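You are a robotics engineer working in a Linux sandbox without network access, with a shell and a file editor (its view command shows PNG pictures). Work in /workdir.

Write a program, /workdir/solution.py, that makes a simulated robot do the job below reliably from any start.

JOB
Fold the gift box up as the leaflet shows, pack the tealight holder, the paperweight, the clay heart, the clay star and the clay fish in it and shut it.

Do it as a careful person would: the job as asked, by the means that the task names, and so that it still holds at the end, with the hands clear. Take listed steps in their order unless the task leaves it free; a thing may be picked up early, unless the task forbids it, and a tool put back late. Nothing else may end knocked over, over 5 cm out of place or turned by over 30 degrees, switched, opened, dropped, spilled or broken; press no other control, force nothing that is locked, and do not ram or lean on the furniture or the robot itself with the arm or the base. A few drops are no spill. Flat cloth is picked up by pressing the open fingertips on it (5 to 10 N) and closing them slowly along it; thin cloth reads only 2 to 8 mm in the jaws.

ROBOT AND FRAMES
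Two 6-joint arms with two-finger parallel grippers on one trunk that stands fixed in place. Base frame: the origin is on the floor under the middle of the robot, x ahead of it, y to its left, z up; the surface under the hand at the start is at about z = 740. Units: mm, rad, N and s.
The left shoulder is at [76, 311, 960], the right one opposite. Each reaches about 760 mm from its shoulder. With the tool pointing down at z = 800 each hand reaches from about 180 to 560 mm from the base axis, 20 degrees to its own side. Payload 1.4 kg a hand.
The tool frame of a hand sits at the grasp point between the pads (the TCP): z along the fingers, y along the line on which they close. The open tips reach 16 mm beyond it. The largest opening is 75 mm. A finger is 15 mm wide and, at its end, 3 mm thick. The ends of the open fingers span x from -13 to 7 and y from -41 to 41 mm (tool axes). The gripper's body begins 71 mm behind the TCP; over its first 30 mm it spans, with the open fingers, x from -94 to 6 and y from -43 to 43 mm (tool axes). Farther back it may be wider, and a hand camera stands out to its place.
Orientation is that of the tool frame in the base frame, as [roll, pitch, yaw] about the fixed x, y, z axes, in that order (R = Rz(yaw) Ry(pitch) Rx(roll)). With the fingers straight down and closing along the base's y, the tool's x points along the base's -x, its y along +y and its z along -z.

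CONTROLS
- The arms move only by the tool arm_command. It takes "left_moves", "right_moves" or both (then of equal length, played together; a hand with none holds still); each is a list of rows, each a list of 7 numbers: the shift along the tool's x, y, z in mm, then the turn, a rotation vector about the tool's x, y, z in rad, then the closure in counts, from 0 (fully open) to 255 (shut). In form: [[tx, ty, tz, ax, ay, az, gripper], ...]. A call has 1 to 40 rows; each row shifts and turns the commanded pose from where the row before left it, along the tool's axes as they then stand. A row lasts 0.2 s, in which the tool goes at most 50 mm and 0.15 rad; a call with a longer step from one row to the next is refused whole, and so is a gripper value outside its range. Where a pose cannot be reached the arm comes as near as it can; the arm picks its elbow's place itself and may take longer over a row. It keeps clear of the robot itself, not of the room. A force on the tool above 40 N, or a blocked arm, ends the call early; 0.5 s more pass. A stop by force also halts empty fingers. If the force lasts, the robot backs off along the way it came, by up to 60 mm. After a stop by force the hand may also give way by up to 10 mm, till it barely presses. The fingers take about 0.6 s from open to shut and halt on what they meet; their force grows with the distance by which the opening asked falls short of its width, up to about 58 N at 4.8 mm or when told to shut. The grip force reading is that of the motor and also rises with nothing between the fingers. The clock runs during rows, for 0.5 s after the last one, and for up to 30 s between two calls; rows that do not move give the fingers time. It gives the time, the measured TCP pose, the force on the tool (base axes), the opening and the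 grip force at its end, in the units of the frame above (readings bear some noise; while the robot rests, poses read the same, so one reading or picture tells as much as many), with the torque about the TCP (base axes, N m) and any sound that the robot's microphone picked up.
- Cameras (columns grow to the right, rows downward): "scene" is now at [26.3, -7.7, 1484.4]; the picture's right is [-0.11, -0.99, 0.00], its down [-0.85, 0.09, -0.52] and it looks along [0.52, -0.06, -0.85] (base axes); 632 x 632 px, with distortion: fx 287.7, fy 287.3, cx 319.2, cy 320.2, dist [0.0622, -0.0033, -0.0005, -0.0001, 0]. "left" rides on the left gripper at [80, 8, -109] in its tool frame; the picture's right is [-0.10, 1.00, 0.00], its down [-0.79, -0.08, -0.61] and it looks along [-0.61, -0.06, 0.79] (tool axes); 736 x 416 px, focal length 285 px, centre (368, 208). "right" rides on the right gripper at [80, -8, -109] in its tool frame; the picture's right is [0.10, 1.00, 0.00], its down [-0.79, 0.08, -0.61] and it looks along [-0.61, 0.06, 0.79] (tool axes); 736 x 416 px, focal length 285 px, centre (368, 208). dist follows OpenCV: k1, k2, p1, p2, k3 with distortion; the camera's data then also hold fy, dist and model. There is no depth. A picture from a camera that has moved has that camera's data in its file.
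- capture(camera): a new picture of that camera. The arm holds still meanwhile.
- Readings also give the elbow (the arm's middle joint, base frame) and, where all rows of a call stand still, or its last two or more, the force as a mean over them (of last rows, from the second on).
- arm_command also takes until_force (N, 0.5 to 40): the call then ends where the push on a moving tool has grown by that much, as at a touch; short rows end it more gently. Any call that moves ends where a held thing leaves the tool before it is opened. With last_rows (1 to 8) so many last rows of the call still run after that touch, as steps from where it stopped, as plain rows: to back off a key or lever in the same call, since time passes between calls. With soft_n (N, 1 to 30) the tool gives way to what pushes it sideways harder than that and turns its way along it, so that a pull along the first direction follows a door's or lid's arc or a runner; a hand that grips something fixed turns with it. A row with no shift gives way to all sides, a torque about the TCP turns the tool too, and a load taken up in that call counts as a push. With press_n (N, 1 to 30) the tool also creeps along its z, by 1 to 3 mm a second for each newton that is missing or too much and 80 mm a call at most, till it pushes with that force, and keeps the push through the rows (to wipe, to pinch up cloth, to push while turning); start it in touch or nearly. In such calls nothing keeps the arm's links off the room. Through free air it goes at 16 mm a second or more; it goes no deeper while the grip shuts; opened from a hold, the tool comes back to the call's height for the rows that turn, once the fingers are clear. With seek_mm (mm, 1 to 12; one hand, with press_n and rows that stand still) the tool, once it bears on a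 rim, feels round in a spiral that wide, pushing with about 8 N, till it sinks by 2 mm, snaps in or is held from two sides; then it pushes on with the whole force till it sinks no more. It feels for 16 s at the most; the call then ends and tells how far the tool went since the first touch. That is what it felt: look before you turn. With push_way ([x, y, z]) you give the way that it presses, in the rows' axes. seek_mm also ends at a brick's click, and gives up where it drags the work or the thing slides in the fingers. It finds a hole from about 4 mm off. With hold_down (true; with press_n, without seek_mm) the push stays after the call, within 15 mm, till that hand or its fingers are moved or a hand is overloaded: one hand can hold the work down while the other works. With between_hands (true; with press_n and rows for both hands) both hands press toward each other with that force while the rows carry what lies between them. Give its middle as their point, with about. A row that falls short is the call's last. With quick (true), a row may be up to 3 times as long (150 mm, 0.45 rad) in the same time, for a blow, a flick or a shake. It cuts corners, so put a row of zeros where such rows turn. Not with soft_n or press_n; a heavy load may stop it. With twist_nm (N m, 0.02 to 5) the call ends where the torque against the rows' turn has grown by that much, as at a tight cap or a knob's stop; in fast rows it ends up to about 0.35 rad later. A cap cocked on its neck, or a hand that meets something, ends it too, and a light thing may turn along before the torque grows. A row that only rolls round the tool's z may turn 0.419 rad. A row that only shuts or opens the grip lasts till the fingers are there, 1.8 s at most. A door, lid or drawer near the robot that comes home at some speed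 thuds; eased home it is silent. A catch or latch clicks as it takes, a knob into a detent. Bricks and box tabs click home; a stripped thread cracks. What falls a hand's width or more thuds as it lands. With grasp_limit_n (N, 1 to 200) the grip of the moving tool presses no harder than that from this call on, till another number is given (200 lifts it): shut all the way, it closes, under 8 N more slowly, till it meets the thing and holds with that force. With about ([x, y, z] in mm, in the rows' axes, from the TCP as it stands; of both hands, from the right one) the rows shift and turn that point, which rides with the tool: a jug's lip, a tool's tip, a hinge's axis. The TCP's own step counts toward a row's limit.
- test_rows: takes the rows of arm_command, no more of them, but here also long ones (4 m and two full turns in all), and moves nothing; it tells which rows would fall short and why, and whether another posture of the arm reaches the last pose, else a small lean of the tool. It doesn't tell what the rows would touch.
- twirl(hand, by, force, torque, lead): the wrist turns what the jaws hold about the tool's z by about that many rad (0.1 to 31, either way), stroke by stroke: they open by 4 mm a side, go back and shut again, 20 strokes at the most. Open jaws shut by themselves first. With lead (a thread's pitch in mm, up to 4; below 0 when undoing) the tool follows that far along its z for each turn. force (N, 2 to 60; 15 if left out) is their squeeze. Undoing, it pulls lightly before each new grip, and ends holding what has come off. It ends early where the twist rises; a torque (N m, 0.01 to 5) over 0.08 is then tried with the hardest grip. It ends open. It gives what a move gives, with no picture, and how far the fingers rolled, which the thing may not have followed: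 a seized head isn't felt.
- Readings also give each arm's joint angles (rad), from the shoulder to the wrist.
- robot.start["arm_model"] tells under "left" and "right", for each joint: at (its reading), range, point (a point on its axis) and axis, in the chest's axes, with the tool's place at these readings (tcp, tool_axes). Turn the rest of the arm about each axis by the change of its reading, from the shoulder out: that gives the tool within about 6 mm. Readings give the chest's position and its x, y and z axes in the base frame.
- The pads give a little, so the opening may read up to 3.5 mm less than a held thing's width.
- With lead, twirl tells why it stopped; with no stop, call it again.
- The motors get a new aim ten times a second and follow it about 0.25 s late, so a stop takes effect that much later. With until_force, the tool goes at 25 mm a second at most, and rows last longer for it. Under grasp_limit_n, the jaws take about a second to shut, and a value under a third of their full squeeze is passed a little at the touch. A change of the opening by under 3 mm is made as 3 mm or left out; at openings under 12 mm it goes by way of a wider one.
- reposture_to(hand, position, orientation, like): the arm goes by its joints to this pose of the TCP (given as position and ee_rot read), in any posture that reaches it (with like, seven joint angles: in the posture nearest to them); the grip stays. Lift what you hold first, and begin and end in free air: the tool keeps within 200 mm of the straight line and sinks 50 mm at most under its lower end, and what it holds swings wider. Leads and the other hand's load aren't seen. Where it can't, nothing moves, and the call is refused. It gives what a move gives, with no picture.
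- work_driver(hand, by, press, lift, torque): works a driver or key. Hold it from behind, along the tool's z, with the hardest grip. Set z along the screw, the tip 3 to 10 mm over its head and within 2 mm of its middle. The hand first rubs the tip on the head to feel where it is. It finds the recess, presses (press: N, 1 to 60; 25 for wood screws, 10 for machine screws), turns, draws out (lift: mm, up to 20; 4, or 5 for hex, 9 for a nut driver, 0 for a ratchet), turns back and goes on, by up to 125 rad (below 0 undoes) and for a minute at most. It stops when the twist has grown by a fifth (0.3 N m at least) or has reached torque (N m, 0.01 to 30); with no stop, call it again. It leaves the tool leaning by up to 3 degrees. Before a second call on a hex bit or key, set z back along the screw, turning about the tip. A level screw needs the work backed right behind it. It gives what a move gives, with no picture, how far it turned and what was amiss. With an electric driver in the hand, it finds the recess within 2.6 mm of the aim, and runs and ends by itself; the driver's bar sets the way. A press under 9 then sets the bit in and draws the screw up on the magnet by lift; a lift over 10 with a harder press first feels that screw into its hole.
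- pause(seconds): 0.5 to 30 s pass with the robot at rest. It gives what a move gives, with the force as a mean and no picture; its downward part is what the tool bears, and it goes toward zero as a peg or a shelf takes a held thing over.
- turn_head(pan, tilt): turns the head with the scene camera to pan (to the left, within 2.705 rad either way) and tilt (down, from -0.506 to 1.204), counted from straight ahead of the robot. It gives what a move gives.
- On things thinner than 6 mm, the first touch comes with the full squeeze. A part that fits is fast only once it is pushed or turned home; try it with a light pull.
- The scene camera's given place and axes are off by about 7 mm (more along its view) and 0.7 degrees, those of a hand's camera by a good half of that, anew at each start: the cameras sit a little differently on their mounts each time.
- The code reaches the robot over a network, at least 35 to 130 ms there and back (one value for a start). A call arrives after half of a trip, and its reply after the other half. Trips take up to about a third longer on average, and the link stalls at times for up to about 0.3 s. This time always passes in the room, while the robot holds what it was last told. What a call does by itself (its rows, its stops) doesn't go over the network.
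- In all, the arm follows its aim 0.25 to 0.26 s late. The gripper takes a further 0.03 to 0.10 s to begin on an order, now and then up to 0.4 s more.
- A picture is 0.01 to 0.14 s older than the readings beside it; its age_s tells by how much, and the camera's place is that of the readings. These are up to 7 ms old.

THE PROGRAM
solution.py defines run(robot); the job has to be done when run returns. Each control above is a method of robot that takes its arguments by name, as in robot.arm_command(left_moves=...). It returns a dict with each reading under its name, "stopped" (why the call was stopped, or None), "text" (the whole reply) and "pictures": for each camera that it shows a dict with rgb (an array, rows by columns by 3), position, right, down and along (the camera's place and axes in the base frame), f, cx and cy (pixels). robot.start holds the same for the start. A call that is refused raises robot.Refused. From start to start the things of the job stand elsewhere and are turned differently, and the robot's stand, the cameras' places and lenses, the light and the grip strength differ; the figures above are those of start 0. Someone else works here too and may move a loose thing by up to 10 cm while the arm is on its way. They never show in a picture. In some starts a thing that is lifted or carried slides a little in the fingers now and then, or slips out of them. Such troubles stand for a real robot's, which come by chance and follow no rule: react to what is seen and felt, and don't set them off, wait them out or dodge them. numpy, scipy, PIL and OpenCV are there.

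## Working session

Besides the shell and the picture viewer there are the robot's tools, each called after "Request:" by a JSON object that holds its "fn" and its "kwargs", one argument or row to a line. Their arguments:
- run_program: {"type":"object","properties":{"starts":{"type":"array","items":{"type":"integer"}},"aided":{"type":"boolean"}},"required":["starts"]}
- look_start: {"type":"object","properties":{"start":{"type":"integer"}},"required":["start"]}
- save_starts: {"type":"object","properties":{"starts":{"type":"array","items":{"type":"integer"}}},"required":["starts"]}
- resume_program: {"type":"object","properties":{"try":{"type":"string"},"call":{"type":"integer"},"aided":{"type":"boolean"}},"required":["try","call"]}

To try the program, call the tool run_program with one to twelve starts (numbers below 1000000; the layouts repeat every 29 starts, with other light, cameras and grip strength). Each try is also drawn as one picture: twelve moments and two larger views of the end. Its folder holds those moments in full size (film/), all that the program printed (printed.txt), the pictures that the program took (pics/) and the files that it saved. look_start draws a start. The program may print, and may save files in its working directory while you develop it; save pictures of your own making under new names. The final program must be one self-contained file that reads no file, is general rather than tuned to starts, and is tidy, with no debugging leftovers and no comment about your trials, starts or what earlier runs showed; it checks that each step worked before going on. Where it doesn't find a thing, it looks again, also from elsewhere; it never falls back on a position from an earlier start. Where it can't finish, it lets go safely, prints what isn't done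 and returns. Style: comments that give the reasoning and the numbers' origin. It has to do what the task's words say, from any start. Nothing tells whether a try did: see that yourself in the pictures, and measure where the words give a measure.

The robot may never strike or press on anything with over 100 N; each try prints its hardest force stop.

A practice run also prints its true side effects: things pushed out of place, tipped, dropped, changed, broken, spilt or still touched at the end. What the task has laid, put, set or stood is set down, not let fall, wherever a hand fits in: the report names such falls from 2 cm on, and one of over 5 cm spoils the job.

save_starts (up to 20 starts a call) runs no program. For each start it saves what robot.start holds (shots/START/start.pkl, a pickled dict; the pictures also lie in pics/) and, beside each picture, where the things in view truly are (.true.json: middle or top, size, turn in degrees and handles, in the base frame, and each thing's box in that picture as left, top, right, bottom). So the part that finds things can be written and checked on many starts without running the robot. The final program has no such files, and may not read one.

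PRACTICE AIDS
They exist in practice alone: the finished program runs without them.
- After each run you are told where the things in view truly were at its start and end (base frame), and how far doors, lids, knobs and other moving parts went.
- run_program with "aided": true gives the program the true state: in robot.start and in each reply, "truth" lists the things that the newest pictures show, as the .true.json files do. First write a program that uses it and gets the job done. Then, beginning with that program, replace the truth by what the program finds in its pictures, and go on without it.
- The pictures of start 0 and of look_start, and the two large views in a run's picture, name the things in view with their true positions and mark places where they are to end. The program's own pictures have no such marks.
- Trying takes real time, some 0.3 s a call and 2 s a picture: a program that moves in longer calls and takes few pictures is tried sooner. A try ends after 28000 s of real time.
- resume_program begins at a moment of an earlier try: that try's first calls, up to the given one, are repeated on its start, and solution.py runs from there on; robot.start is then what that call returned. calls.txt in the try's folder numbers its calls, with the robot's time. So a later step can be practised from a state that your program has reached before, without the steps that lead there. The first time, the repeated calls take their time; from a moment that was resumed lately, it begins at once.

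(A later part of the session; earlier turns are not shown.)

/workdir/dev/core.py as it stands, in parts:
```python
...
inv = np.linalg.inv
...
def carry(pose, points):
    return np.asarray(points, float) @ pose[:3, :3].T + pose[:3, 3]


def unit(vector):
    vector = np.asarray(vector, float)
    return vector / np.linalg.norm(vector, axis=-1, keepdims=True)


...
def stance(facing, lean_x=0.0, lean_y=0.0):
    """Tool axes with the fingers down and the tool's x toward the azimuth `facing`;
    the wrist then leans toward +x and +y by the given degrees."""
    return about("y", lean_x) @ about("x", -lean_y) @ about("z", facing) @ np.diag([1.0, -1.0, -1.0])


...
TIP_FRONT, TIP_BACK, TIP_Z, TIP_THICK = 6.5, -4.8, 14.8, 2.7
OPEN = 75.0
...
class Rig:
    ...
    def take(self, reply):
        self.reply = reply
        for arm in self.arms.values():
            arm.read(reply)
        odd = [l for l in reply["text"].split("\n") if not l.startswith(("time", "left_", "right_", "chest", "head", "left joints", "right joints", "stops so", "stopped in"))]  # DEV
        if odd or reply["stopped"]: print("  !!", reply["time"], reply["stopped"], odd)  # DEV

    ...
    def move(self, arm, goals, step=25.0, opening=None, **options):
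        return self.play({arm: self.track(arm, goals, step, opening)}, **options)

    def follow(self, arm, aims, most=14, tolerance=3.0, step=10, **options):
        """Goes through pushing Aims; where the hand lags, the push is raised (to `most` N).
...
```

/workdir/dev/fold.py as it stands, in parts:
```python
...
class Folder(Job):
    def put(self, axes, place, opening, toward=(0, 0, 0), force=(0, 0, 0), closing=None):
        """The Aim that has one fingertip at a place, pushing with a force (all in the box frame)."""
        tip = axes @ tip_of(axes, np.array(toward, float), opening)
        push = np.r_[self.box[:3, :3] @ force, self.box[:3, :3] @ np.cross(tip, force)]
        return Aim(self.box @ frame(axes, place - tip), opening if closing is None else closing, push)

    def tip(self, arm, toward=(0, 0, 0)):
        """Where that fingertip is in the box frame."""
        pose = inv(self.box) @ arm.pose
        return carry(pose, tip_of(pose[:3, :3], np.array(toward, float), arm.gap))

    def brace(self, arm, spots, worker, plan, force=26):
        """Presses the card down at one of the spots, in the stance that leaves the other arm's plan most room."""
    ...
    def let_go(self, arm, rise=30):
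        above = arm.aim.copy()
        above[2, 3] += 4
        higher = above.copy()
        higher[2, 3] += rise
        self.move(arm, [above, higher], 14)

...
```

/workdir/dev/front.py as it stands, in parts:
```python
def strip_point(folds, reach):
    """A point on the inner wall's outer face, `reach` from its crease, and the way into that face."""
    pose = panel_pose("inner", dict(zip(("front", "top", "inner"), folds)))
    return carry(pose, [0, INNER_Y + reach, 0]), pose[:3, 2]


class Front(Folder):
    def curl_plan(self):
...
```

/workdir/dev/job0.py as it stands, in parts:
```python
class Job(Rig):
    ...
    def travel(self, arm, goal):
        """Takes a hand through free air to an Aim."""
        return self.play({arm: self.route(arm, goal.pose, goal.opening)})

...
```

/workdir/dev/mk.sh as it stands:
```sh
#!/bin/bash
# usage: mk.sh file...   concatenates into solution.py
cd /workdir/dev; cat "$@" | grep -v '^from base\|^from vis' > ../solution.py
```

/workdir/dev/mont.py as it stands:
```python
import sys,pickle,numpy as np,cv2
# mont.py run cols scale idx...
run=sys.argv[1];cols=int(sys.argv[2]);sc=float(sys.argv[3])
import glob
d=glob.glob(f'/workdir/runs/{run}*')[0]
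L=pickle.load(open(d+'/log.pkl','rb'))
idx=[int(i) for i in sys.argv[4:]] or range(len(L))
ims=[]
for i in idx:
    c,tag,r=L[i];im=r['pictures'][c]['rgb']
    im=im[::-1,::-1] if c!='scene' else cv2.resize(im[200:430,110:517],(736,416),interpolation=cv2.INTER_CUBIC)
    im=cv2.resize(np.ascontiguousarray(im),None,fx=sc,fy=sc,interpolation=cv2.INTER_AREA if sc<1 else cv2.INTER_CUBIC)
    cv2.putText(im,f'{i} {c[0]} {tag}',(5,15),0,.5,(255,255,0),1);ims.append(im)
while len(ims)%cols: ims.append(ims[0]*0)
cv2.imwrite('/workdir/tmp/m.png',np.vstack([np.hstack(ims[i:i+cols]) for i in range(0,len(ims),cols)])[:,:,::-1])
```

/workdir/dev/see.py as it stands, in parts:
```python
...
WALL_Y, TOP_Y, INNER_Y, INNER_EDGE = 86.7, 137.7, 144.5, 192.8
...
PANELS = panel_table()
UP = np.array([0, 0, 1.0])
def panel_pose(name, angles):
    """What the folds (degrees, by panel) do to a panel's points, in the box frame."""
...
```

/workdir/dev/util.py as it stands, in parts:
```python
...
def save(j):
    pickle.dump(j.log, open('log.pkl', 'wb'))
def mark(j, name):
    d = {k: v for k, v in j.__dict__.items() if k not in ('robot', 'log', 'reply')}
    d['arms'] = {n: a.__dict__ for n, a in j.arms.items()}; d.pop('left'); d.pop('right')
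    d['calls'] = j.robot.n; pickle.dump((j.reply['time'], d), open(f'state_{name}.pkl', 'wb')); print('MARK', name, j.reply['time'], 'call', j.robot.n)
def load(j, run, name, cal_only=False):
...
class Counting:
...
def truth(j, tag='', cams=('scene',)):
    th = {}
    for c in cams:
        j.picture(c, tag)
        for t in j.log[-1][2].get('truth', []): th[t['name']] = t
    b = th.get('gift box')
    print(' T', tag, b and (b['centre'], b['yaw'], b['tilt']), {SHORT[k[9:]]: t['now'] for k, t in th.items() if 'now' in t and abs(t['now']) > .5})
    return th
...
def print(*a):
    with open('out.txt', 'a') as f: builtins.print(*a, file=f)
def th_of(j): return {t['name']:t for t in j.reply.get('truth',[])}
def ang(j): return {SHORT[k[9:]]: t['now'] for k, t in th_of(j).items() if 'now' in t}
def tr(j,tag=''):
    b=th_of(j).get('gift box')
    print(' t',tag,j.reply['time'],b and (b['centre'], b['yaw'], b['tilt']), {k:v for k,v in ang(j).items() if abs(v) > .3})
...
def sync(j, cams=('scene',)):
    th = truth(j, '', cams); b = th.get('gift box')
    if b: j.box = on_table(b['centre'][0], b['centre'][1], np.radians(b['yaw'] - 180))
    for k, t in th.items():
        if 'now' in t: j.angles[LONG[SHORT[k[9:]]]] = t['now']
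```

Request:
{"fn": "resume_program", "kwargs": {
  "try": "runs/028_start18",
  "call": 198,
  "aided": true
}}

```text
start 18: the program ran to its end; ended at 652 s after 35 calls; force stops 0; side effects: gift is still touched; picture: runs/030_start18/film.png
truly, at the start (base frame, mm): gift box middle [412.0, 99.0, 741.0], turned -178.0 degrees; tealight holder middle [312.0, -414.0, 749.0], turned 127.0 degrees; gift box inside top [412.0, 97.0, 743.0], turned -178.0 degrees; paperweight middle [535.0, -299.0, 749.0], turned -63.0 degrees; clay heart middle [388.0, 496.0, 748.0], turned 177.0 degrees; clay star middle [292.0, 346.0, 748.0], turned -171.0 degrees; clay fish middle [554.0, 331.0, 748.0], turned 111.0 degrees; gift box right lid wing middle [307.0, -127.0, 741.0], turned to 0.0 degrees (shut 90.0, open 0.0); gift box right back ear middle [294.0, -17.0, 741.0], turned to 0.0 degrees (shut 90.0, open 0.0); gift box lid middle [419.0, -121.0, 741.0], turned to 0.0 degrees (shut 90.0, open 0.0); gift box back wall middle [416.0, -14.0, 741.0], turned to -0.0 degrees (shut 90.0, open 0.0); gift box lid flap middle [422.0, -223.0, 741.0], turned to 0.0 degrees (shut 90.0, open 0.0); gift box right side middle [290.0, 95.0, 741.0], turned to 0.0 degrees (shut 90.0, open 0.0); gift box left lid wing middle [531.0, -120.0, 741.0], turned to 0.0 degrees (shut 90.0, open 0.0); gift box left back ear middle [538.0, -9.0, 741.0], turned to 0.0 degrees (shut 90.0, open 0.0); gift box left side middle [534.0, 102.0, 741.0], turned to 0.0 degrees (shut 90.0, open 0.0)
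truly, at the end (base frame, mm): gift box middle [385.0, 57.0, 741.0], turned -180.0 degrees; gift box inside top [385.0, 56.0, 743.0], turned -180.0 degrees; clay heart middle [388.0, 496.0, 748.0], turned 177.0 degrees; clay star middle [292.0, 346.0, 748.0], turned -171.0 degrees; clay fish middle [554.0, 331.0, 748.0], turned 111.0 degrees; gift box back wall middle [385.0, -55.0, 741.0], turned to 0.1 degrees (shut 90.0, open 0.0); gift box left back ear middle [464.0, -26.0, 776.0], turned to 90.0 degrees (shut 90.0, open 0.0); gift box right back ear middle [307.0, -26.0, 775.0], turned to 89.8 degrees (shut 90.0, open 0.0); gift box wall top middle [385.0, 199.0, 742.0], turned to 0.8 degrees (shut 90.0, open 0.0); gift box left side middle [491.0, 58.0, 765.0], turned to 68.8 degrees (shut 90.0, open 0.0); gift box front wall middle [385.0, 170.0, 742.0], turned to 0.2 degrees (shut 90.0, open 0.0); gift box inner wall middle [385.0, 227.0, 742.0], turned to -0.7 degrees (shut 90.0, open 0.0); gift box right front ear middle [307.0, 143.0, 776.0], turned to 84.5 degrees (shut 90.0, open 0.0); gift box right side middle [280.0, 57.0, 765.0], turned to 69.3 degrees (shut 90.0, open 0.0); gift box left front ear middle [463.0, 142.0, 776.0], turned to 87.9 degrees (shut 90.0, open 0.0); gift box lid middle [386.0, -162.0, 742.0], turned to -0.1 degrees (shut 90.0, open 0.0)
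truly, parts that move: gift box right lid wing turns from 90 (shut) to 0 (open) degrees: 0 at the start, 0 to 0.2 on the way, 0.2 at the end; gift box right back ear turns from 90 (shut) to 0 (open) degrees: 0 at the start, 0 to 89.9 on the way, 89.8 at the end; gift box lid turns from 90 (shut) to 0 (open) degrees: 0 at the start, -0.1 to 0 on the way, -0.1 at the end; gift box back wall turns from 90 (shut) to 0 (open) degrees: -0 at the start, -0 to 0.1 on the way, 0.1 at the end; gift box lid flap turns from 90 (shut) to 0 (open) degrees: 0 at the start, 0 to 0.2 on the way, 0.2 at the end; gift box right side turns from 90 (shut) to 0 (open) degrees: 0 at the start, 0 to 69.4 on the way, 69.3 at the end; gift box left lid wing turns from 90 (shut) to 0 (open) degrees: 0 at the start, 0 to 0.2 on the way, 0.2 at the end; gift box left back ear turns from 90 (shut) to 0 (open) degrees: 0 at the start, 0 to 90.1 on the way, 90 at the end
```

```bash
cd /workdir && dev/o; python dev/mont.py 030 2 0.8
```

```text
12:36
pinch 6.099999999999987 10.6 [-10.4 144.5  -0.9] [-10.3 198.8  -2.9] [ 0.8  0.7 21.7]
4.599999999999987 10.3 [ 0.9  1.8 23. ]
 t  598.6 ([385.0, 58.0, 742.0], -180.0, 0) {'iw': 13.6, 'top': 13.3, 'nfe': 84.5, 'ffe': 88.0, 'ns': 69.4, 'fs': 68.9, 'nbe': 89.8, 'fbe': 90.1}
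 t rest 602.6 ([385.0, 57.0, 742.0], -180.0, 0) {'iw': -0.8, 'top': 0.9, 'nfe': 84.5, 'ffe': 88.0, 'ns': 69.4, 'fs': 68.9, 'nbe': 89.8, 'fbe': 90.1}
pinch 6.499999999999986 10.9 [ -9.9 144.3  -0.8] [ -9.6 199.1  -2.8] [ 1.4  0.7 21.4]
4.599999999999987 9.5 [ 0.5  1.7 23.8]
 t  615.9 ([385.0, 58.0, 741.0], -180.0, 0) {'iw': 13.1, 'top': 12.9, 'nfe': 84.5, 'ffe': 87.9, 'ns': 69.3, 'fs': 68.9, 'nbe': 89.8, 'fbe': 90.0}
 t rest 619.9 ([385.0, 58.0, 742.0], -180.0, 0) {'iw': -0.7, 'top': 0.8, 'nfe': 84.5, 'ffe': 87.9, 'ns': 69.3, 'fs': 68.8, 'nbe': 89.8, 'fbe': 90.0}
 T  ([385.0, 58.0, 742.0], -180.0, 0) {'iw': -0.7, 'top': 0.8, 'nfe': 84.5, 'ffe': 87.9, 'ns': 69.3, 'fs': 68.8, 'nbe': 89.8, 'fbe': 90.0}
MARK pinch 621.3 call 211
brace 37 (0, -45) (30, -18, 20, array([ 43.,  76.,  75., 176.,  42.]))
MARK braced 633.4 call 214
 t  635.2 ([385.0, 57.0, 741.0], -180.0, 0) {'top': 0.8, 'iw': -0.7, 'fbe': 90.0, 'nbe': 89.8, 'nfe': 84.5, 'ffe': 87.9, 'fs': 68.8}
   f [ -7.1 153.4  34.1] miss [-1.9 15.8 -0.3] F 3.5 gap 75.0 0.1 {'top': 0.8, 'fw': 0.2, 'iw': -0.7, 'nfe': 84.5, 'ffe': 87.9, 'fs': 68.8} [385.0, 57.0, 741.0]
   f [ -7.1 146.6  50.9] miss [-1.8  4.9  1.9] F 1.0 gap 75.0 0.1 {'top': 0.8, 'fw': 0.2, 'iw': -0.7, 'nfe': 84.5, 'ffe': 87.9, 'fs': 68.8} [385.0, 57.0, 741.0]
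   f [ -7.1 134.1  68.3] miss [-0.6 -0.   2.2] F 0.0 gap 75.0 0.1 {'top': 0.8, 'fw': 0.2, 'iw': -0.7, 'nfe': 84.5, 'ffe': 87.9, 'fs': 68.8} [385.0, 57.0, 741.0]
   f [ -7.1 130.4  79.8] miss [-1.3 -0.1  0.9] F 0.0 gap 63.1 0.1 {'fw': 0.2, 'top': 0.8, 'iw': -0.7, 'nfe': 84.5, 'ffe': 87.9, 'fs': 68.8} [385.0, 57.0, 741.0]
   f [ -7.1 111.9  88.2] miss [ 0.6 -0.3  2.2] F 0.0 gap 51.1 0.0 {'fw': 0.2, 'nfe': 84.5, 'top': 0.8, 'ffe': 87.9, 'iw': -0.7, 'fs': 68.8} [385.0, 57.0, 741.0]
 T  ([385.0, 57.0, 741.0], -180.0, 0) {'fbe': 90.0, 'nbe': 89.8, 'nfe': 84.5, 'top': 0.8, 'ffe': 87.9, 'iw': -0.7, 'fs': 68.8}
   f [ -7.1 102.2  87.6] miss [-3.  15.9 -0.1] F 4.0 gap 39.1 0.1 {'fw': 0.2, 'nfe': 84.5, 'ffe': 87.9, 'top': 0.8, 'fs': 68.8, 'ns': 69.3} [385.0, 57.0, 741.0]
   f [-7.1 88.5 81.4] miss [-0.8  5.8  0.9] F 2.0 gap 30.1 0.1 {'nfe': 84.5, 'fw': 0.2, 'ffe': 87.9, 'top': 0.8, 'fs': 68.8, 'iw': -0.7} [385.0, 57.0, 741.0]
   f [-7.1 86.1 67.4] miss [-0.5  2.6 -1.3] F 1.2 gap 30.1 0.0 {'fw': 0.2, 'nfe': 84.5, 'ffe': 87.9, 'top': 0.8, 'iw': -0.7, 'fs': 68.8} [385.0, 57.0, 741.0]
   f [-7.1 86.1 54. ] miss [-0.5  2.6  0.1] F 1.7 gap 30.1 0.1 {'fw': 0.2, 'nfe': 84.5, 'top': 0.8, 'ffe': 87.9, 'iw': -0.7, 'fs': 68.8} [385.0, 57.0, 741.0]
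   f [-7.1 86.8 42.5] miss [0.1 0.6 1.3] F 2.1 gap 30.1 0.1 {'fw': 0.2, 'nfe': 84.5, 'top': 0.8, 'ffe': 87.9, 'iw': -0.7, 'fs': 68.8} [385.0, 57.0, 741.0]
 T  ([385.0, 57.0, 741.0], -180.0, 0) {'nfe': 84.5, 'top': 0.8, 'fbe': 90.0, 'ffe': 87.9, 'nbe': 89.8, 'iw': -0.7, 'fs': 68.8}
 T  ([385.0, 57.0, 741.0], -180.0, 0) {'fbe': 90.0, 'nbe': 89.8, 'top': 0.8, 'fs': 68.8, 'iw': -0.7, 'nfe': 84.5, 'ns': 69.3}
MARK curled 652.1 call 233
```

```bash
cd /workdir && cat > dev/e13.py <<'E'
def run(robot):
    j=Front(Counting(robot));L,R=j.left,j.right;load(j,'028','ears');j.loud=('fw','top','iw','ffe','nfe','ns','fs')
    lift,fold,leave=j.curl_plan()
    j.travel(L,lift[0]);j.brace(R,[(0,-45),(-30,-45)],L,lift+fold)
    mark(j,'braced')
    out=PANELS['front'].out;axes=stance(180,0,6)
    def aim(y,z,push): return j.put(axes,np.array([-8,y,z]),OPEN,out,push)
    for F in (6,9):
        j.move(L,[aim(201,10,(0,0,0)),aim(201,0,(0,0,0)),aim(201,0,(0,0,-6))],9);print(j.tip(L,out))
        j.move(L,[aim(193,0,(0,-2,-6)),aim(193,0,(0,-F-1,-5)),aim(193,0,(0,-F,-1))],6);print(j.tip(L,out));tr(j)
        for z in (3,7,12,18,25):
            j.move(L,aim(193-z*z/150,z,(0,-F+z*.1,.7)),2.5);print(z,j.tip(L,out));tr(j)
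        if ang(j).get('fw',0)+ang(j).get('iw',0)>6: break
        j.move(L,aim(201,20,(0,0,0)),9)
    truth(j,'',('left','right'))
    for k in range(1,len(fold),5):
        j.follow(L,fold[k:k+5],11);truth(j,'',('left','right'))
    j.take(j.robot.pause(seconds=3))
    j.move(L,leave,14);sync(j,('left','right'));mark(j,'curled')
    save(j)
E
dev/mk.sh core.py see.py job0.py fold.py front.py util.py e13.py
```

```text
(no output)
```

Request:
{"fn": "resume_program", "kwargs": {
  "try": "runs/028_start18",
  "call": 198,
  "aided": true
}}

```text
start 18: the program ran to its end; ended at 620 s after 32 calls; force stops 0; side effects: gift is still touched; picture: runs/031_start18/film.png
truly, at the start (base frame, mm): gift box middle [412.0, 99.0, 741.0], turned -178.0 degrees; tealight holder middle [312.0, -414.0, 749.0], turned 127.0 degrees; gift box inside top [412.0, 97.0, 743.0], turned -178.0 degrees; paperweight middle [535.0, -299.0, 749.0], turned -63.0 degrees; clay heart middle [388.0, 496.0, 748.0], turned 177.0 degrees; clay star middle [292.0, 346.0, 748.0], turned -171.0 degrees; clay fish middle [554.0, 331.0, 748.0], turned 111.0 degrees; gift box right lid wing middle [307.0, -127.0, 741.0], turned to 0.0 degrees (shut 90.0, open 0.0); gift box right back ear middle [294.0, -17.0, 741.0], turned to 0.0 degrees (shut 90.0, open 0.0); gift box lid middle [419.0, -121.0, 741.0], turned to 0.0 degrees (shut 90.0, open 0.0); gift box back wall middle [416.0, -14.0, 741.0], turned to -0.0 degrees (shut 90.0, open 0.0); gift box lid flap middle [422.0, -223.0, 741.0], turned to 0.0 degrees (shut 90.0, open 0.0); gift box right side middle [290.0, 95.0, 741.0], turned to 0.0 degrees (shut 90.0, open 0.0); gift box left lid wing middle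 [531.0, -120.0, 741.0], turned to 0.0 degrees (shut 90.0, open 0.0); gift box left back ear middle [538.0, -9.0, 741.0], turned to 0.0 degrees (shut 90.0, open 0.0); gift box left side middle [534.0, 102.0, 741.0], turned to 0.0 degrees (shut 90.0, open 0.0)
truly, at the end (base frame, mm): gift box middle [386.0, 56.0, 741.0], turned -180.0 degrees; gift box inside top [386.0, 54.0, 743.0], turned -180.0 degrees; clay heart middle [388.0, 496.0, 748.0], turned 177.0 degrees; clay star middle [292.0, 346.0, 748.0], turned -171.0 degrees; clay fish middle [554.0, 331.0, 748.0], turned 111.0 degrees; gift box back wall middle [386.0, -57.0, 741.0], turned to 0.1 degrees (shut 90.0, open 0.0); gift box left back ear middle [465.0, -27.0, 776.0], turned to 90.1 degrees (shut 90.0, open 0.0); gift box right back ear middle [307.0, -28.0, 775.0], turned to 89.8 degrees (shut 90.0, open 0.0); gift box wall top middle [385.0, 197.0, 742.0], turned to -0.4 degrees (shut 90.0, open 0.0); gift box left side middle [491.0, 56.0, 765.0], turned to 68.9 degrees (shut 90.0, open 0.0); gift box inner wall middle [385.0, 225.0, 742.0], turned to -0.4 degrees (shut 90.0, open 0.0); gift box front wall middle [385.0, 168.0, 742.0], turned to 0.4 degrees (shut 90.0, open 0.0); gift box right side middle [280.0, 56.0, 765.0], turned to 69.4 degrees (shut 90.0, open 0.0); gift box right front ear middle [307.0, 142.0, 776.0], turned to 84.5 degrees (shut 90.0, open 0.0); gift box left front ear middle [464.0, 140.0, 776.0], turned to 88.0 degrees (shut 90.0, open 0.0); gift box lid middle [386.0, -164.0, 742.0], turned to -0.1 degrees (shut 90.0, open 0.0)
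truly, parts that move: gift box right lid wing turns from 90 (shut) to 0 (open) degrees: 0 at the start, 0 to 0.2 on the way, 0.2 at the end; gift box right back ear turns from 90 (shut) to 0 (open) degrees: 0 at the start, 0 to 89.9 on the way, 89.8 at the end; gift box lid turns from 90 (shut) to 0 (open) degrees: 0 at the start, -0.1 to 0 on the way, -0.1 at the end; gift box back wall turns from 90 (shut) to 0 (open) degrees: -0 at the start, -0.1 to 0.1 on the way, 0.1 at the end; gift box lid flap turns from 90 (shut) to 0 (open) degrees: 0 at the start, 0 to 0.2 on the way, 0.2 at the end; gift box right side turns from 90 (shut) to 0 (open) degrees: 0 at the start, 0 to 69.4 on the way, 69.4 at the end; gift box left lid wing turns from 90 (shut) to 0 (open) degrees: 0 at the start, 0 to 0.2 on the way, 0.2 at the end; gift box left back ear turns from 90 (shut) to 0 (open) degrees: 0 at the start, 0 to 90.1 on the way, 90.1 at the end
```

```bash
cd /workdir && dev/o; python dev/mont.py 031 2 0.8
```

```text
12:38
brace 37 (0, -45) (30, -18, 20, array([ 43.,  76.,  75., 176.,  42.]))
MARK braced 590.7 call 201
[ -6.8 199.3  -0.2]
[ -6.8 195.6   0.4]
 t  595.3 ([386.0, 57.0, 741.0], -180.0, 0) {'fbe': 90.1, 'nbe': 89.9, 'nfe': 84.5, 'ffe': 88.0, 'fs': 68.9}
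3 [ -6.7 195.7   2.4]
 t  596.5 ([386.0, 57.0, 741.0], -180.0, 0) {'fw': 0.9, 'fbe': 90.1, 'nbe': 89.9, 'nfe': 84.5, 'ffe': 88.0, 'fs': 68.9}
7 [ -7.1 195.5   6.6]
 t  597.5 ([386.0, 57.0, 741.0], -180.0, 0) {'iw': 0.4, 'top': 0.8, 'fw': 2.5, 'fbe': 90.1, 'nbe': 89.9, 'nfe': 84.5, 'ffe': 88.0, 'fs': 68.9}
12 [ -7.  195.1  10.7]
 t  598.7 ([386.0, 57.0, 741.0], -180.0, 0) {'iw': 1.4, 'top': 1.8, 'fw': 3.7, 'fbe': 90.1, 'nbe': 89.9, 'nfe': 84.5, 'ffe': 88.0, 'fs': 68.9}
18 [ -7.3 194.8  16.4]
 t  599.9 ([386.0, 57.0, 741.0], -180.0, 0) {'iw': 2.7, 'top': 3.2, 'fw': 5.6, 'fbe': 90.1, 'nbe': 89.9, 'nfe': 84.5, 'ffe': 88.0, 'fs': 68.9}
25 [ -7.  193.5  24. ]
 t  601.1 ([386.0, 56.0, 741.0], -180.0, 0) {'iw': 4.4, 'top': 5.1, 'fw': 7.8, 'fbe': 90.1, 'nbe': 89.9, 'nfe': 84.5, 'ffe': 88.0, 'fs': 68.9}
 T  ([386.0, 56.0, 741.0], -180.0, 0) {'iw': 4.4, 'top': 5.1, 'fw': 7.8, 'fbe': 90.1, 'nbe': 89.9, 'nfe': 84.5, 'ffe': 88.0, 'fs': 68.9}
   f [ -7.1 146.6  50.9] miss [-1.3 -8.4  1.4] F 3.5 gap 75.0 1.1 {'iw': 6.4, 'top': 7.2, 'fw': 9.8, 'nfe': 84.5, 'ffe': 88.0, 'fs': 68.9} [386.0, 56.0, 741.0]
   f [ -7.1 146.6  50.9] miss [-1.1 -7.1  0.2] F 6.0 gap 75.0 0.8 {'iw': 7.2, 'top': 7.8, 'fw': 9.8, 'nfe': 84.5, 'ffe': 88.0, 'fs': 68.9} [386.0, 56.0, 741.0]
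   f [ -7.1 146.6  50.9] miss [-1.2 -5.2 -1.7] F 8.1 gap 75.0 0.5 {'iw': 9.0, 'top': 9.7, 'fw': 9.3, 'nfe': 84.5, 'ffe': 88.0, 'fs': 68.9} [386.0, 56.0, 741.0]
   f [ -7.1 146.6  50.9] miss [-2.7 39.1 -8.3] F 9.7 gap 74.8 0.0 {'fw': 0.4, 'top': -0.4, 'nfe': 84.5, 'ffe': 88.0, 'iw': -0.4, 'fs': 68.9} [386.0, 56.0, 741.0]
   f [ -7.1 134.1  68.3] miss [-5.2 34.  -6.6] F 7.2 gap 74.8 0.2 {'fw': 0.4, 'top': -0.4, 'nfe': 84.5, 'ffe': 88.0, 'iw': -0.4, 'fs': 68.9} [386.0, 56.0, 741.0]
   f [ -7.1 130.4  79.8] miss [-4.4 23.9 -3.6] F 4.7 gap 51.9 0.1 {'fw': 0.4, 'top': -0.4, 'nfe': 84.5, 'ffe': 88.0, 'iw': -0.4, 'fs': 68.9} [386.0, 56.0, 741.0]
   f [ -7.1 111.9  88.2] miss [-2.3 11.  -0.9] F 2.2 gap 49.8 0.0 {'fw': 0.4, 'nfe': 84.5, 'top': -0.4, 'ffe': 88.0, 'iw': -0.4, 'fs': 68.9} [386.0, 56.0, 741.0]
   f [ -7.1 102.2  87.6] miss [-2.3  2.7 -1.1] F 0.2 gap 29.7 0.0 {'fw': 0.4, 'nfe': 84.5, 'ffe': 88.0, 'top': -0.4, 'iw': -0.4, 'fs': 68.9} [386.0, 56.0, 741.0]
 T  ([386.0, 56.0, 741.0], -180.0, 0) {'fbe': 90.1, 'nbe': 89.8, 'nfe': 84.5, 'ffe': 88.0, 'fs': 68.9}
   f [-7.1 88.5 81.4] miss [-2.6 12.6  1.3] F 4.5 gap 29.7 0.1 {'fw': 0.4, 'nfe': 84.5, 'ffe': 88.0, 'top': -0.4, 'fs': 68.9, 'ns': 69.4} [386.0, 56.0, 741.0]
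   f [-7.1 86.1 67.4] miss [-1.6  6.  -0. ] F 2.6 gap 29.7 0.0 {'fw': 0.4, 'nfe': 84.5, 'ffe': 88.0, 'top': -0.4, 'iw': -0.4, 'fs': 68.9} [386.0, 56.0, 741.0]
   f [-7.1 86.1 54. ] miss [0.2 2.5 2. ] F 3.1 gap 29.7 0.0 {'fw': 0.4, 'nfe': 84.5, 'top': -0.4, 'ffe': 88.0, 'iw': -0.4, 'fs': 68.9} [386.0, 56.0, 741.0]
   f [-7.1 86.8 42.5] miss [ 1.5 -0.6  2.8] F 3.5 gap 29.7 0.0 {'fw': 0.4, 'top': -0.4, 'nfe': 84.5, 'ffe': 88.0, 'iw': -0.4, 'fs': 68.9} [386.0, 56.0, 741.0]
 T  ([386.0, 56.0, 741.0], -180.0, 0) {'nfe': 84.5, 'fbe': 90.1, 'ffe': 88.0, 'nbe': 89.8, 'fs': 68.9}
 T  ([386.0, 56.0, 741.0], -180.0, 0) {'fbe': 90.1, 'nbe': 89.8, 'fs': 68.9, 'ns': 69.4, 'nfe': 84.5}
MARK curled 619.7 call 230
```

```bash
cd /workdir && cat > dev/e13.py <<'E'
def run(robot):
    j=Front(Counting(robot));L,R=j.left,j.right;load(j,'031','braced');j.loud=('fw','top','iw','ffe','nfe','ns','fs')
    out=PANELS['front'].out
    def aim(y,z,push,lean=4,op=45): return j.put(stance(180,0,lean),np.array([-8,y,z]),op,out,push)
    def s(tag): print(tag,j.tip(L,out),{k:v for k,v in ang(j).items() if k in('fw','top','iw')})
    for F,share in ((5,0),(5,.5)):
        j.move(L,[aim(203,30,(0,0,0)),aim(203,0,(0,0,0)),aim(203,0,(0,0,-6))],9);s('down')
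        j.move(L,[aim(193,0,(0,-2,-6)),aim(193,0,(0,-F-2,-6)),aim(193,0,(0,-F-1,-2))],6);s('touch')
        for a in (2,5,8,12,16,20,24,28):
            p,_=strip_point((a,.6*a,.6*a),48.3);ch=unit(p-[0,WALL_Y,0]);n=np.cross([1,0,0],ch)
            j.move(L,aim(p[1],p[2],-F*ch+n*(.5+.02*a),4-share*2.2*a),2.5);s((a,p))
        j.move(L,[aim(p[1]+15,p[2]-15,(0,0,0)),aim(205,12,(0,0,0))],9);s('rest')
    save(j)
E
dev/mk.sh core.py see.py job0.py fold.py front.py util.py e13.py
```

```text
(no output)
```

Request:
{"fn": "resume_program", "kwargs": {
  "try": "runs/031_start18",
  "call": 201,
  "aided": true
}}

```text
start 18: the program ran to its end; ended at 629 s after 22 calls; force stops 0; side effects: gift is still touched; picture: runs/032_start18/film.png
truly, at the start (base frame, mm): gift box middle [412.0, 99.0, 741.0], turned -178.0 degrees; tealight holder middle [312.0, -414.0, 749.0], turned 127.0 degrees; gift box inside top [412.0, 97.0, 743.0], turned -178.0 degrees; paperweight middle [535.0, -299.0, 749.0], turned -63.0 degrees; clay heart middle [388.0, 496.0, 748.0], turned 177.0 degrees; clay star middle [292.0, 346.0, 748.0], turned -171.0 degrees; clay fish middle [554.0, 331.0, 748.0], turned 111.0 degrees; gift box right lid wing middle [307.0, -127.0, 741.0], turned to 0.0 degrees (shut 90.0, open 0.0); gift box right back ear middle [294.0, -17.0, 741.0], turned to 0.0 degrees (shut 90.0, open 0.0); gift box lid middle [419.0, -121.0, 741.0], turned to 0.0 degrees (shut 90.0, open 0.0); gift box back wall middle [416.0, -14.0, 741.0], turned to -0.0 degrees (shut 90.0, open 0.0); gift box lid flap middle [422.0, -223.0, 741.0], turned to 0.0 degrees (shut 90.0, open 0.0); gift box right side middle [290.0, 95.0, 741.0], turned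 to 0.0 degrees (shut 90.0, open 0.0); gift box left lid wing middle [531.0, -120.0, 741.0], turned to 0.0 degrees (shut 90.0, open 0.0); gift box left back ear middle [538.0, -9.0, 741.0], turned to 0.0 degrees (shut 90.0, open 0.0); gift box left side middle [534.0, 102.0, 741.0], turned to 0.0 degrees (shut 90.0, open 0.0)
truly, at the end (base frame, mm): gift box middle [385.0, 55.0, 741.0], turned -180.0 degrees; gift box inside top [385.0, 54.0, 743.0], turned -180.0 degrees; clay heart middle [388.0, 496.0, 748.0], turned 177.0 degrees; clay star middle [292.0, 346.0, 748.0], turned -171.0 degrees; clay fish middle [554.0, 331.0, 748.0], turned 111.0 degrees; gift box inner wall middle [385.0, 224.0, 751.0], turned to -0.2 degrees (shut 90.0, open 0.0); gift box wall top middle [385.0, 196.0, 748.0], turned to -0.5 degrees (shut 90.0, open 0.0); gift box back wall middle [386.0, -57.0, 741.0], turned to 0.1 degrees (shut 90.0, open 0.0); gift box front wall middle [385.0, 167.0, 745.0], turned to 7.0 degrees (shut 90.0, open 0.0); gift box left back ear middle [465.0, -27.0, 776.0], turned to 90.1 degrees (shut 90.0, open 0.0); gift box right back ear middle [307.0, -28.0, 775.0], turned to 89.8 degrees (shut 90.0, open 0.0); gift box left side middle [491.0, 56.0, 765.0], turned to 68.8 degrees (shut 90.0, open 0.0); gift box right front ear middle [307.0, 141.0, 776.0], turned to 84.5 degrees (shut 90.0, open 0.0); gift box right side middle [280.0, 55.0, 765.0], turned to 69.3 degrees (shut 90.0, open 0.0); gift box left front ear middle [463.0, 140.0, 776.0], turned to 88.0 degrees (shut 90.0, open 0.0); gift box lid middle [386.0, -164.0, 742.0], turned to -0.1 degrees (shut 90.0, open 0.0)
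truly, parts that move: gift box right lid wing turns from 90 (shut) to 0 (open) degrees: 0 at the start, 0 to 0.2 on the way, 0.2 at the end; gift box right back ear turns from 90 (shut) to 0 (open) degrees: 0 at the start, 0 to 89.9 on the way, 89.8 at the end; gift box lid turns from 90 (shut) to 0 (open) degrees: 0 at the start, -0.1 to 0 on the way, -0.1 at the end; gift box back wall turns from 90 (shut) to 0 (open) degrees: -0 at the start, -0.1 to 0.1 on the way, 0.1 at the end; gift box lid flap turns from 90 (shut) to 0 (open) degrees: 0 at the start, 0 to 0.2 on the way, 0.2 at the end; gift box right side turns from 90 (shut) to 0 (open) degrees: 0 at the start, 0 to 69.4 on the way, 69.3 at the end; gift box left lid wing turns from 90 (shut) to 0 (open) degrees: 0 at the start, 0 to 0.2 on the way, 0.2 at the end; gift box left back ear turns from 90 (shut) to 0 (open) degrees: 0 at the start, 0 to 90.1 on the way, 90.1 at the end
```

```bash
cd /workdir && dev/o
```

```text
12:41
down [ -7.4 201.3  -0.5] {'iw': 0.1, 'top': 0.2, 'fw': 0.1}
touch [ -7.2 195.7   0.1] {'iw': 0.4, 'top': 0.2, 'fw': -0.0}
(2, array([  0. , 192.7,   5.9])) [ -7.3 195.9   4.3] {'iw': 0.7, 'top': 0.4, 'fw': 1.8}
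(5, array([  0. , 191.9,  14.6])) [ -7.4 195.   12.9] {'iw': 2.0, 'top': 2.4, 'fw': 4.6}
(8, array([  0. , 190.3,  23.3])) [ -7.4 193.6  20.4] {'iw': 4.0, 'top': 4.6, 'fw': 6.7}
(12, array([  0. , 186.9,  34.5])) [ -7.8 190.8  31.8] {'iw': 6.6, 'top': 7.5, 'fw': 10.2}
(16, array([  0. , 182.1,  45.1])) [ -7.9 186.3  41.6] {'iw': 9.4, 'top': 10.4, 'fw': 13.2}
(20, array([  0. , 176.1,  55. ])) [ -8.7 180.1  52.6] {'iw': 11.3, 'top': 12.5, 'fw': 18.1}
(24, array([  0. , 168.9,  64. ])) [ -8.3 174.   61.4] {'iw': 11.9, 'top': 13.1, 'fw': 23.7}
(28, array([  0. , 160.7,  71.9])) [ -9.  166.8  69.8] {'iw': 11.9, 'top': 13.1, 'fw': 29.9}
rest [ -8.5 203.1  15.8] {'iw': 1.1, 'top': 1.1, 'fw': 10.8}
down [ -7.2 201.8  -0.4] {'iw': 0.4, 'top': -0.5, 'fw': 0.4}
touch [ -7.  194.7   0.4] {'iw': 0.6, 'top': -0.5, 'fw': 0.0}
(2, array([  0. , 192.7,   5.9])) [ -7.5 194.7   4.5] {'iw': 0.7, 'top': 0.1, 'fw': 1.7}
(5, array([  0. , 191.9,  14.6])) [ -7.1 194.2  13.3] {'iw': 0.4, 'top': 0.1, 'fw': 6.7}
(8, array([  0. , 190.3,  23.3])) [ -7.7 192.7  22.1] {'iw': 0.4, 'top': 0.3, 'fw': 11.3}
(12, array([  0. , 186.9,  34.5])) [ -7.6 188.4  35.8] {'iw': 2.9, 'top': 3.5, 'fw': 16.4}
(16, array([  0. , 182.1,  45.1])) [ -7.2 184.   45.6] {'iw': 5.1, 'top': 5.7, 'fw': 20.1}
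(20, array([  0. , 176.1,  55. ])) [ -8.2 178.3  55.8] {'iw': 7.3, 'top': 8.1, 'fw': 23.8}
(24, array([  0. , 168.9,  64. ])) [ -5.9 142.2  54.8] {'fw': 7.0, 'top': -0.5, 'iw': -0.2}
(28, array([  0. , 160.7,  71.9])) [ -7.  133.8  57.7] {'fw': 7.0, 'top': -0.5, 'iw': -0.2}
rest [ -7.6 203.5  14.8] {'iw': -0.2, 'top': -0.5, 'fw': 7.0}
```

```bash
cd /workdir
cat > dev/front.py <<'E'


def strip_point(front, top, reach):
    """A point on the inner wall's outer face, `reach` from its crease, and the way into that face."""
    pose = panel_pose("inner", {"front": front, "top": top, "inner": top})
    return carry(pose, [0, INNER_Y + reach, 0]), pose[:3, 2]


class Front(Folder):
    def prise_plan(self, hinge, out, edges, axes, opening=45):
        """Aims that catch a flat panel's edge on a pad, lift it by friction through `edges`, and let it go."""
        def aim(place, push=(0, 0, 0)):
            return self.put(axes, place, opening, out, push)

        flat, outside = edges[0] * [1, 1, 0], edges[0] * [1, 1, 0] + 9 * out
        catch = [aim(outside + 25 * UP), aim(outside), aim(outside, -6 * UP), aim(flat, -2 * out - 6 * UP),
                 aim(flat, -7 * out - 6 * UP), aim(flat, -6 * out - 2 * UP)]
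        lift = []
        for edge in edges[1:]:
            along = unit(edge - hinge)
            lift.append(aim(edge, -5 * along + np.cross(np.cross(out, UP), along)))
        return catch, lift, [aim(edges[-1] + 10 * out - 3 * UP), aim(outside + edges[-1] * UP)]

    def roll_plan(self):
        out = PANELS["front"].out

        def aim(y, z, lean, opening, push=(0, 0, 0)):
            return self.put(stance(180, 0, lean), np.array([-6, y, z]), opening, -out, push)

        under = [aim(212, 50, 30, 0), aim(208, 5, 30, 0), aim(190, 5, 30, 0, -1 * out)]
        rise = []
        for front, top in ((20, 8), (32, 10), (45, 12), (60, 13), (75, 14), (86, 16), (89, 25)):
            point, way = strip_point(front, top, 26)
            rise.append(aim(point[1] + 3, point[2], 30, 0 if front < 80 else 50, 2.5 * way))
        roll = [aim(66, 77, 30, 52, [0, -4, -2]), aim(58, 67, 30, 42, [0, -5, -4]), aim(52, 54, 28, 42, [0, -5, -6]),
                aim(54, 42, 18, 36, [0, -6, -6]), aim(60, 31, 8, 29, [0, -6, -5]), aim(69, 25, 0, 19, [0, -6, -3]),
                aim(78.5, 22, 0, 9, [0, -5, -2])]
        return under, rise, roll
E
cat > dev/e13.py <<'E'
def run(robot):
    j=Front(Counting(robot));L,R=j.left,j.right;load(j,'031','braced');j.loud=('fw','top','iw','ffe','nfe','ns','fs')
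    P=PANELS['front'];out=P.out
    def s(tag,w=out): print(tag,j.tip(L,w),L.gap,L.squeeze,{k:v for k,v in ang(j).items() if k in j.loud},th_of(j).get('gift box',{}).get('centre'))
    edges=[strip_point(a,.5*a,48.3)[0]+[-6,0,0] for a in np.linspace(0,28,8)]
    catch,lift,leave=j.prise_plan(P.hinge+[-6,0,0],out,edges,stance(180,0,4))
    j.move(L,catch,8);s('catch');j.move(L,lift,3);s('lift');j.move(L,leave,10);s('rest')
    under,rise,roll=j.roll_plan()
    j.move(L,under,12);s('under',-out);mark(j,'under')
    for a in rise: j.move(L,a,8);s(carry(inv(j.box)@a.pose,[0,-a.opening/2,TIP_Z]),-out)
    truth(j,'rise',('left','right'));mark(j,'risen')
    for k,a in enumerate(roll):
        j.move(L,a,5,grasp_limit_n=40);s(k,-out)
        if k in(2,4,6): truth(j,'roll%d'%k,('left',))
    mark(j,'rolled')
    j.move(L,[roll[-1]._replace(opening=0)]*5,5);s('shut',-out)
    j.move(L,[a._replace(opening=30,push=np.zeros(6))]*3,5);s('open',-out)
    j.let_go(L,60);sync(j,('left','right'))
    save(j)
E
dev/mk.sh core.py see.py job0.py fold.py front.py util.py e13.py
```

```text
(no output)
```

Request:
{"fn": "resume_program", "kwargs": {
  "try": "runs/031_start18",
  "call": 201,
  "aided": true
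}}

```text
start 18: the program ran to its end; ended at 628 s after 28 calls; force stops 0; side effects: gift is still touched; gift inner is still touched; picture: runs/033_start18/film.png
truly, at the start (base frame, mm): gift box middle [412.0, 99.0, 741.0], turned -178.0 degrees; tealight holder middle [312.0, -414.0, 749.0], turned 127.0 degrees; gift box inside top [412.0, 97.0, 743.0], turned -178.0 degrees; paperweight middle [535.0, -299.0, 749.0], turned -63.0 degrees; clay heart middle [388.0, 496.0, 748.0], turned 177.0 degrees; clay star middle [292.0, 346.0, 748.0], turned -171.0 degrees; clay fish middle [554.0, 331.0, 748.0], turned 111.0 degrees; gift box right lid wing middle [307.0, -127.0, 741.0], turned to 0.0 degrees (shut 90.0, open 0.0); gift box right back ear middle [294.0, -17.0, 741.0], turned to 0.0 degrees (shut 90.0, open 0.0); gift box lid middle [419.0, -121.0, 741.0], turned to 0.0 degrees (shut 90.0, open 0.0); gift box back wall middle [416.0, -14.0, 741.0], turned to -0.0 degrees (shut 90.0, open 0.0); gift box lid flap middle [422.0, -223.0, 741.0], turned to 0.0 degrees (shut 90.0, open 0.0); gift box right side middle [290.0, 95.0, 741.0], turned to 0.0 degrees (shut 90.0, open 0.0); gift box left lid wing middle [531.0, -120.0, 741.0], turned to 0.0 degrees (shut 90.0, open 0.0); gift box left back ear middle [538.0, -9.0, 741.0], turned to 0.0 degrees (shut 90.0, open 0.0); gift box left side middle [534.0, 102.0, 741.0], turned to 0.0 degrees (shut 90.0, open 0.0)
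truly, at the end (base frame, mm): gift box middle [386.0, 54.0, 741.0], turned 180.0 degrees; gift box inside top [386.0, 52.0, 743.0], turned 180.0 degrees; clay star middle [292.0, 346.0, 748.0], turned -171.0 degrees; clay fish middle [554.0, 331.0, 748.0], turned 111.0 degrees; gift box inner wall middle [386.0, 119.0, 819.0], turned to 4.0 degrees (shut 90.0, open 0.0); gift box wall top middle [386.0, 134.0, 795.0], turned to 23.8 degrees (shut 90.0, open 0.0); gift box back wall middle [386.0, -58.0, 741.0], turned to 0.2 degrees (shut 90.0, open 0.0); gift box front wall middle [386.0, 138.0, 767.0], turned to 95.2 degrees (shut 90.0, open 0.0); gift box left back ear middle [476.0, -29.0, 779.0], turned to 90.1 degrees (shut 90.0, open 0.0); gift box right back ear middle [296.0, -29.0, 779.0], turned to 89.8 degrees (shut 90.0, open 0.0); gift box right front ear middle [296.0, 129.0, 779.0], turned to 105.9 degrees (shut 90.0, open 0.0); gift box left front ear middle [476.0, 129.0, 779.0], turned to 105.9 degrees (shut 90.0, open 0.0); gift box left side middle [498.0, 54.0, 762.0], turned to 51.4 degrees (shut 90.0, open 0.0); gift box right side middle [273.0, 54.0, 762.0], turned to 51.4 degrees (shut 90.0, open 0.0); gift box lid middle [385.0, -165.0, 742.0], turned to -0.2 degrees (shut 90.0, open 0.0); gift box left lid wing middle [497.0, -169.0, 742.0], turned to 0.2 degrees (shut 90.0, open 0.0)
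truly, parts that move: gift box right lid wing turns from 90 (shut) to 0 (open) degrees: 0 at the start, 0 to 0.2 on the way, 0.2 at the end; gift box right back ear turns from 90 (shut) to 0 (open) degrees: 0 at the start, 0 to 89.9 on the way, 89.8 at the end; gift box lid turns from 90 (shut) to 0 (open) degrees: 0 at the start, -0.2 to 0 on the way, -0.2 at the end; gift box back wall turns from 90 (shut) to 0 (open) degrees: -0 at the start, -0.1 to 0.2 on the way, 0.2 at the end; gift box lid flap turns from 90 (shut) to 0 (open) degrees: 0 at the start, 0 to 0.2 on the way, 0.2 at the end; gift box right side turns from 90 (shut) to 0 (open) degrees: 0 at the start, 0 to 69.4 on the way, 51.4 at the end; gift box left lid wing turns from 90 (shut) to 0 (open) degrees: 0 at the start, 0 to 0.2 on the way, 0.2 at the end; gift box left back ear turns from 90 (shut) to 0 (open) degrees: 0 at the start, 0 to 90.1 on the way, 90.1 at the end
```

```bash
cd /workdir && dev/o;  python dev/mont.py 033 2 0.8
```

```text
12:44
catch [ -5.8 195.3   0.2] 44.4 3.0 {'iw': 0.4, 'top': 0.2, 'fw': -0.0, 'nfe': 84.5, 'fs': 68.9, 'ffe': 88.0} [386.0, 57.0, 741.0]
lift [ -6.  171.1  65.8] 44.4 2.4 {'iw': 11.9, 'top': 13.1, 'fw': 26.5, 'nfe': 84.5, 'ffe': 88.0, 'fs': 68.9} [385.0, 56.0, 741.0]
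rest [ -4.  200.4  69. ] 43.8 0.1 {'iw': -0.4, 'top': -0.8, 'fw': 5.8, 'fs': 68.9, 'ns': 69.4, 'nfe': 84.5} [385.0, 56.0, 741.0]
under [ -5.7 199.    4.3] 0.3 0.2 {'iw': -1.0, 'top': -1.2, 'fw': 4.8, 'fs': 68.9, 'ns': 69.4, 'nfe': 84.5} [385.0, 56.0, 741.0]
MARK under 605.1 call 205
[ -5.1 165.5  36.2] [ -5.2 189.7  33.1] 0.0 0.0 {'iw': 4.3, 'top': 4.8, 'fw': 15.0, 'fs': 68.9, 'ns': 69.4, 'nfe': 84.5} [386.0, 55.0, 741.0]
[ -5.1 155.1  52.6] [ -5.6 178.4  52. ] 0.0 0.1 {'iw': 12.8, 'top': 13.6, 'fw': 18.3, 'fs': 68.9, 'ns': 69.4, 'nfe': 84.5} [386.0, 54.0, 741.0]
[ -5.1 140.   66.9] [ -5.  147.6  68.3] 0.3 0.1 {'iw': 14.7, 'top': 37.8, 'fw': 26.9, 'nfe': 84.5, 'fs': 68.9, 'ffe': 88.0} [386.0, 54.0, 741.0]
[ -5.1 120.3  77.9] [ -5.1 123.2  78.8] 0.4 0.0 {'iw': 14.4, 'top': 47.4, 'fw': 40.1, 'nfe': 84.5, 'ffe': 88.0, 'fs': 68.9} [386.0, 54.0, 741.0]
[-5.1 98.5 83. ] [-5.5 98.5 85.2] 0.4 0.0 {'iw': 13.2, 'top': 48.3, 'fw': 57.4, 'nfe': 84.5, 'ffe': 88.0, 'fs': 68.9} [386.0, 54.0, 741.0]
[-5.1 80.8 82.5] [-4.7 76.7 89.4] 50.1 0.0 {'iw': 9.3, 'top': 39.7, 'fw': 77.3, 'nfe': 84.5, 'ffe': 88.0, 'fs': 68.9} [386.0, 54.0, 741.0]
[-5.1 69.1 76.6] [-5.4 65.3 84.1] 50.1 0.3 {'iw': 11.5, 'top': 44.2, 'fw': 81.6, 'nfe': 91.5, 'ffe': 91.8, 'fs': 68.9} [386.0, 54.0, 741.0]
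 T rise ([386.0, 54.0, 741.0], 180.0, 0) {'iw': 11.5, 'top': 44.2, 'fw': 81.6, 'fbe': 90.1, 'nbe': 89.8, 'nfe': 91.6, 'ffe': 91.8, 'fs': 68.9}
MARK risen 613.5 call 214
0 [-4.9 56.7 83.5] 53.1 0.0 {'iw': 10.8, 'top': 40.8, 'fw': 88.8, 'nfe': 101.2, 'ffe': 101.5, 'fs': 69.1} [386.0, 54.0, 741.0]
1 [-5.4 47.3 75.9] 42.3 0.2 {'iw': 10.7, 'top': 41.4, 'fw': 96.6, 'nfe': 114.5, 'ffe': 114.6, 'fs': 71.5} [386.0, 54.0, 741.0]
2 [-4.5 40.6 70.8] 42.1 0.1 {'iw': 9.0, 'top': 37.2, 'fw': 104.7, 'nfe': 144.1, 'ffe': 142.5, 'fs': 65.9} [386.0, 54.0, 741.0]
 T roll2 ([386.0, 54.0, 741.0], 180.0, 0) {'iw': 9.0, 'top': 37.2, 'fw': 104.7, 'fbe': 90.1, 'nbe': 89.8, 'nfe': 143.9, 'ffe': 142.5, 'fs': 65.9}
3 [-4.8 33.7 59.8] 36.0 0.1 {'top': 35.2, 'iw': 8.1, 'fw': 115.9, 'nfe': 155.0, 'ffe': 154.4, 'fs': 52.9} [386.0, 54.0, 741.0]
4 [-4.6 34.7 51. ] 29.2 1.4 {'top': 39.1, 'iw': 8.4, 'fw': 120.9, 'nfe': 158.0, 'ffe': 158.0, 'fs': 46.3} [386.0, 54.0, 741.0]
 T roll4 ([386.0, 54.0, 741.0], 180.0, 0) {'top': 39.1, 'iw': 8.4, 'fw': 120.9, 'fbe': 90.1, 'nbe': 89.8, 'nfe': 157.6, 'ffe': 157.6, 'fs': 46.0}
5 [-5.2 39.2 44.8] 19.9 4.2 {'top': 43.2, 'iw': 8.9, 'fw': 125.3, 'nfe': 153.7, 'ffe': 153.8, 'fs': 38.9} [386.0, 54.0, 741.0]
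6 [-4.  48.  42.9] 8.7 3.1 {'top': 41.7, 'iw': 6.3, 'fw': 127.5, 'nfe': 153.1, 'ffe': 153.2, 'fs': 37.3} [386.0, 54.0, 741.0]
 T roll6 ([386.0, 54.0, 741.0], 180.0, 0) {'top': 41.6, 'iw': 6.3, 'fw': 127.5, 'fbe': 90.1, 'nbe': 89.8, 'nfe': 152.9, 'ffe': 152.9, 'fs': 37.1}
MARK rolled 622.6 call 224
shut [-4.1 50.8 42.9] 0.0 17.6 {'top': 39.3, 'iw': 4.3, 'fw': 127.9, 'nfe': 150.2, 'ffe': 150.3, 'fs': 35.6} [386.0, 54.0, 741.0]
open [-2.8 49.6 43.1] 30.1 1.1 {'top': 41.2, 'fw': 127.9, 'iw': 5.8, 'nfe': 148.9, 'ffe': 148.9, 'fs': 34.7} [386.0, 54.0, 741.0]
 T  ([386.0, 54.0, 741.0], 180.0, 0) {'iw': 4.0, 'top': 23.8, 'fw': 95.2, 'fbe': 90.1, 'nbe': 89.8, 'nfe': 105.9, 'ffe': 105.9, 'fs': 51.4}
```

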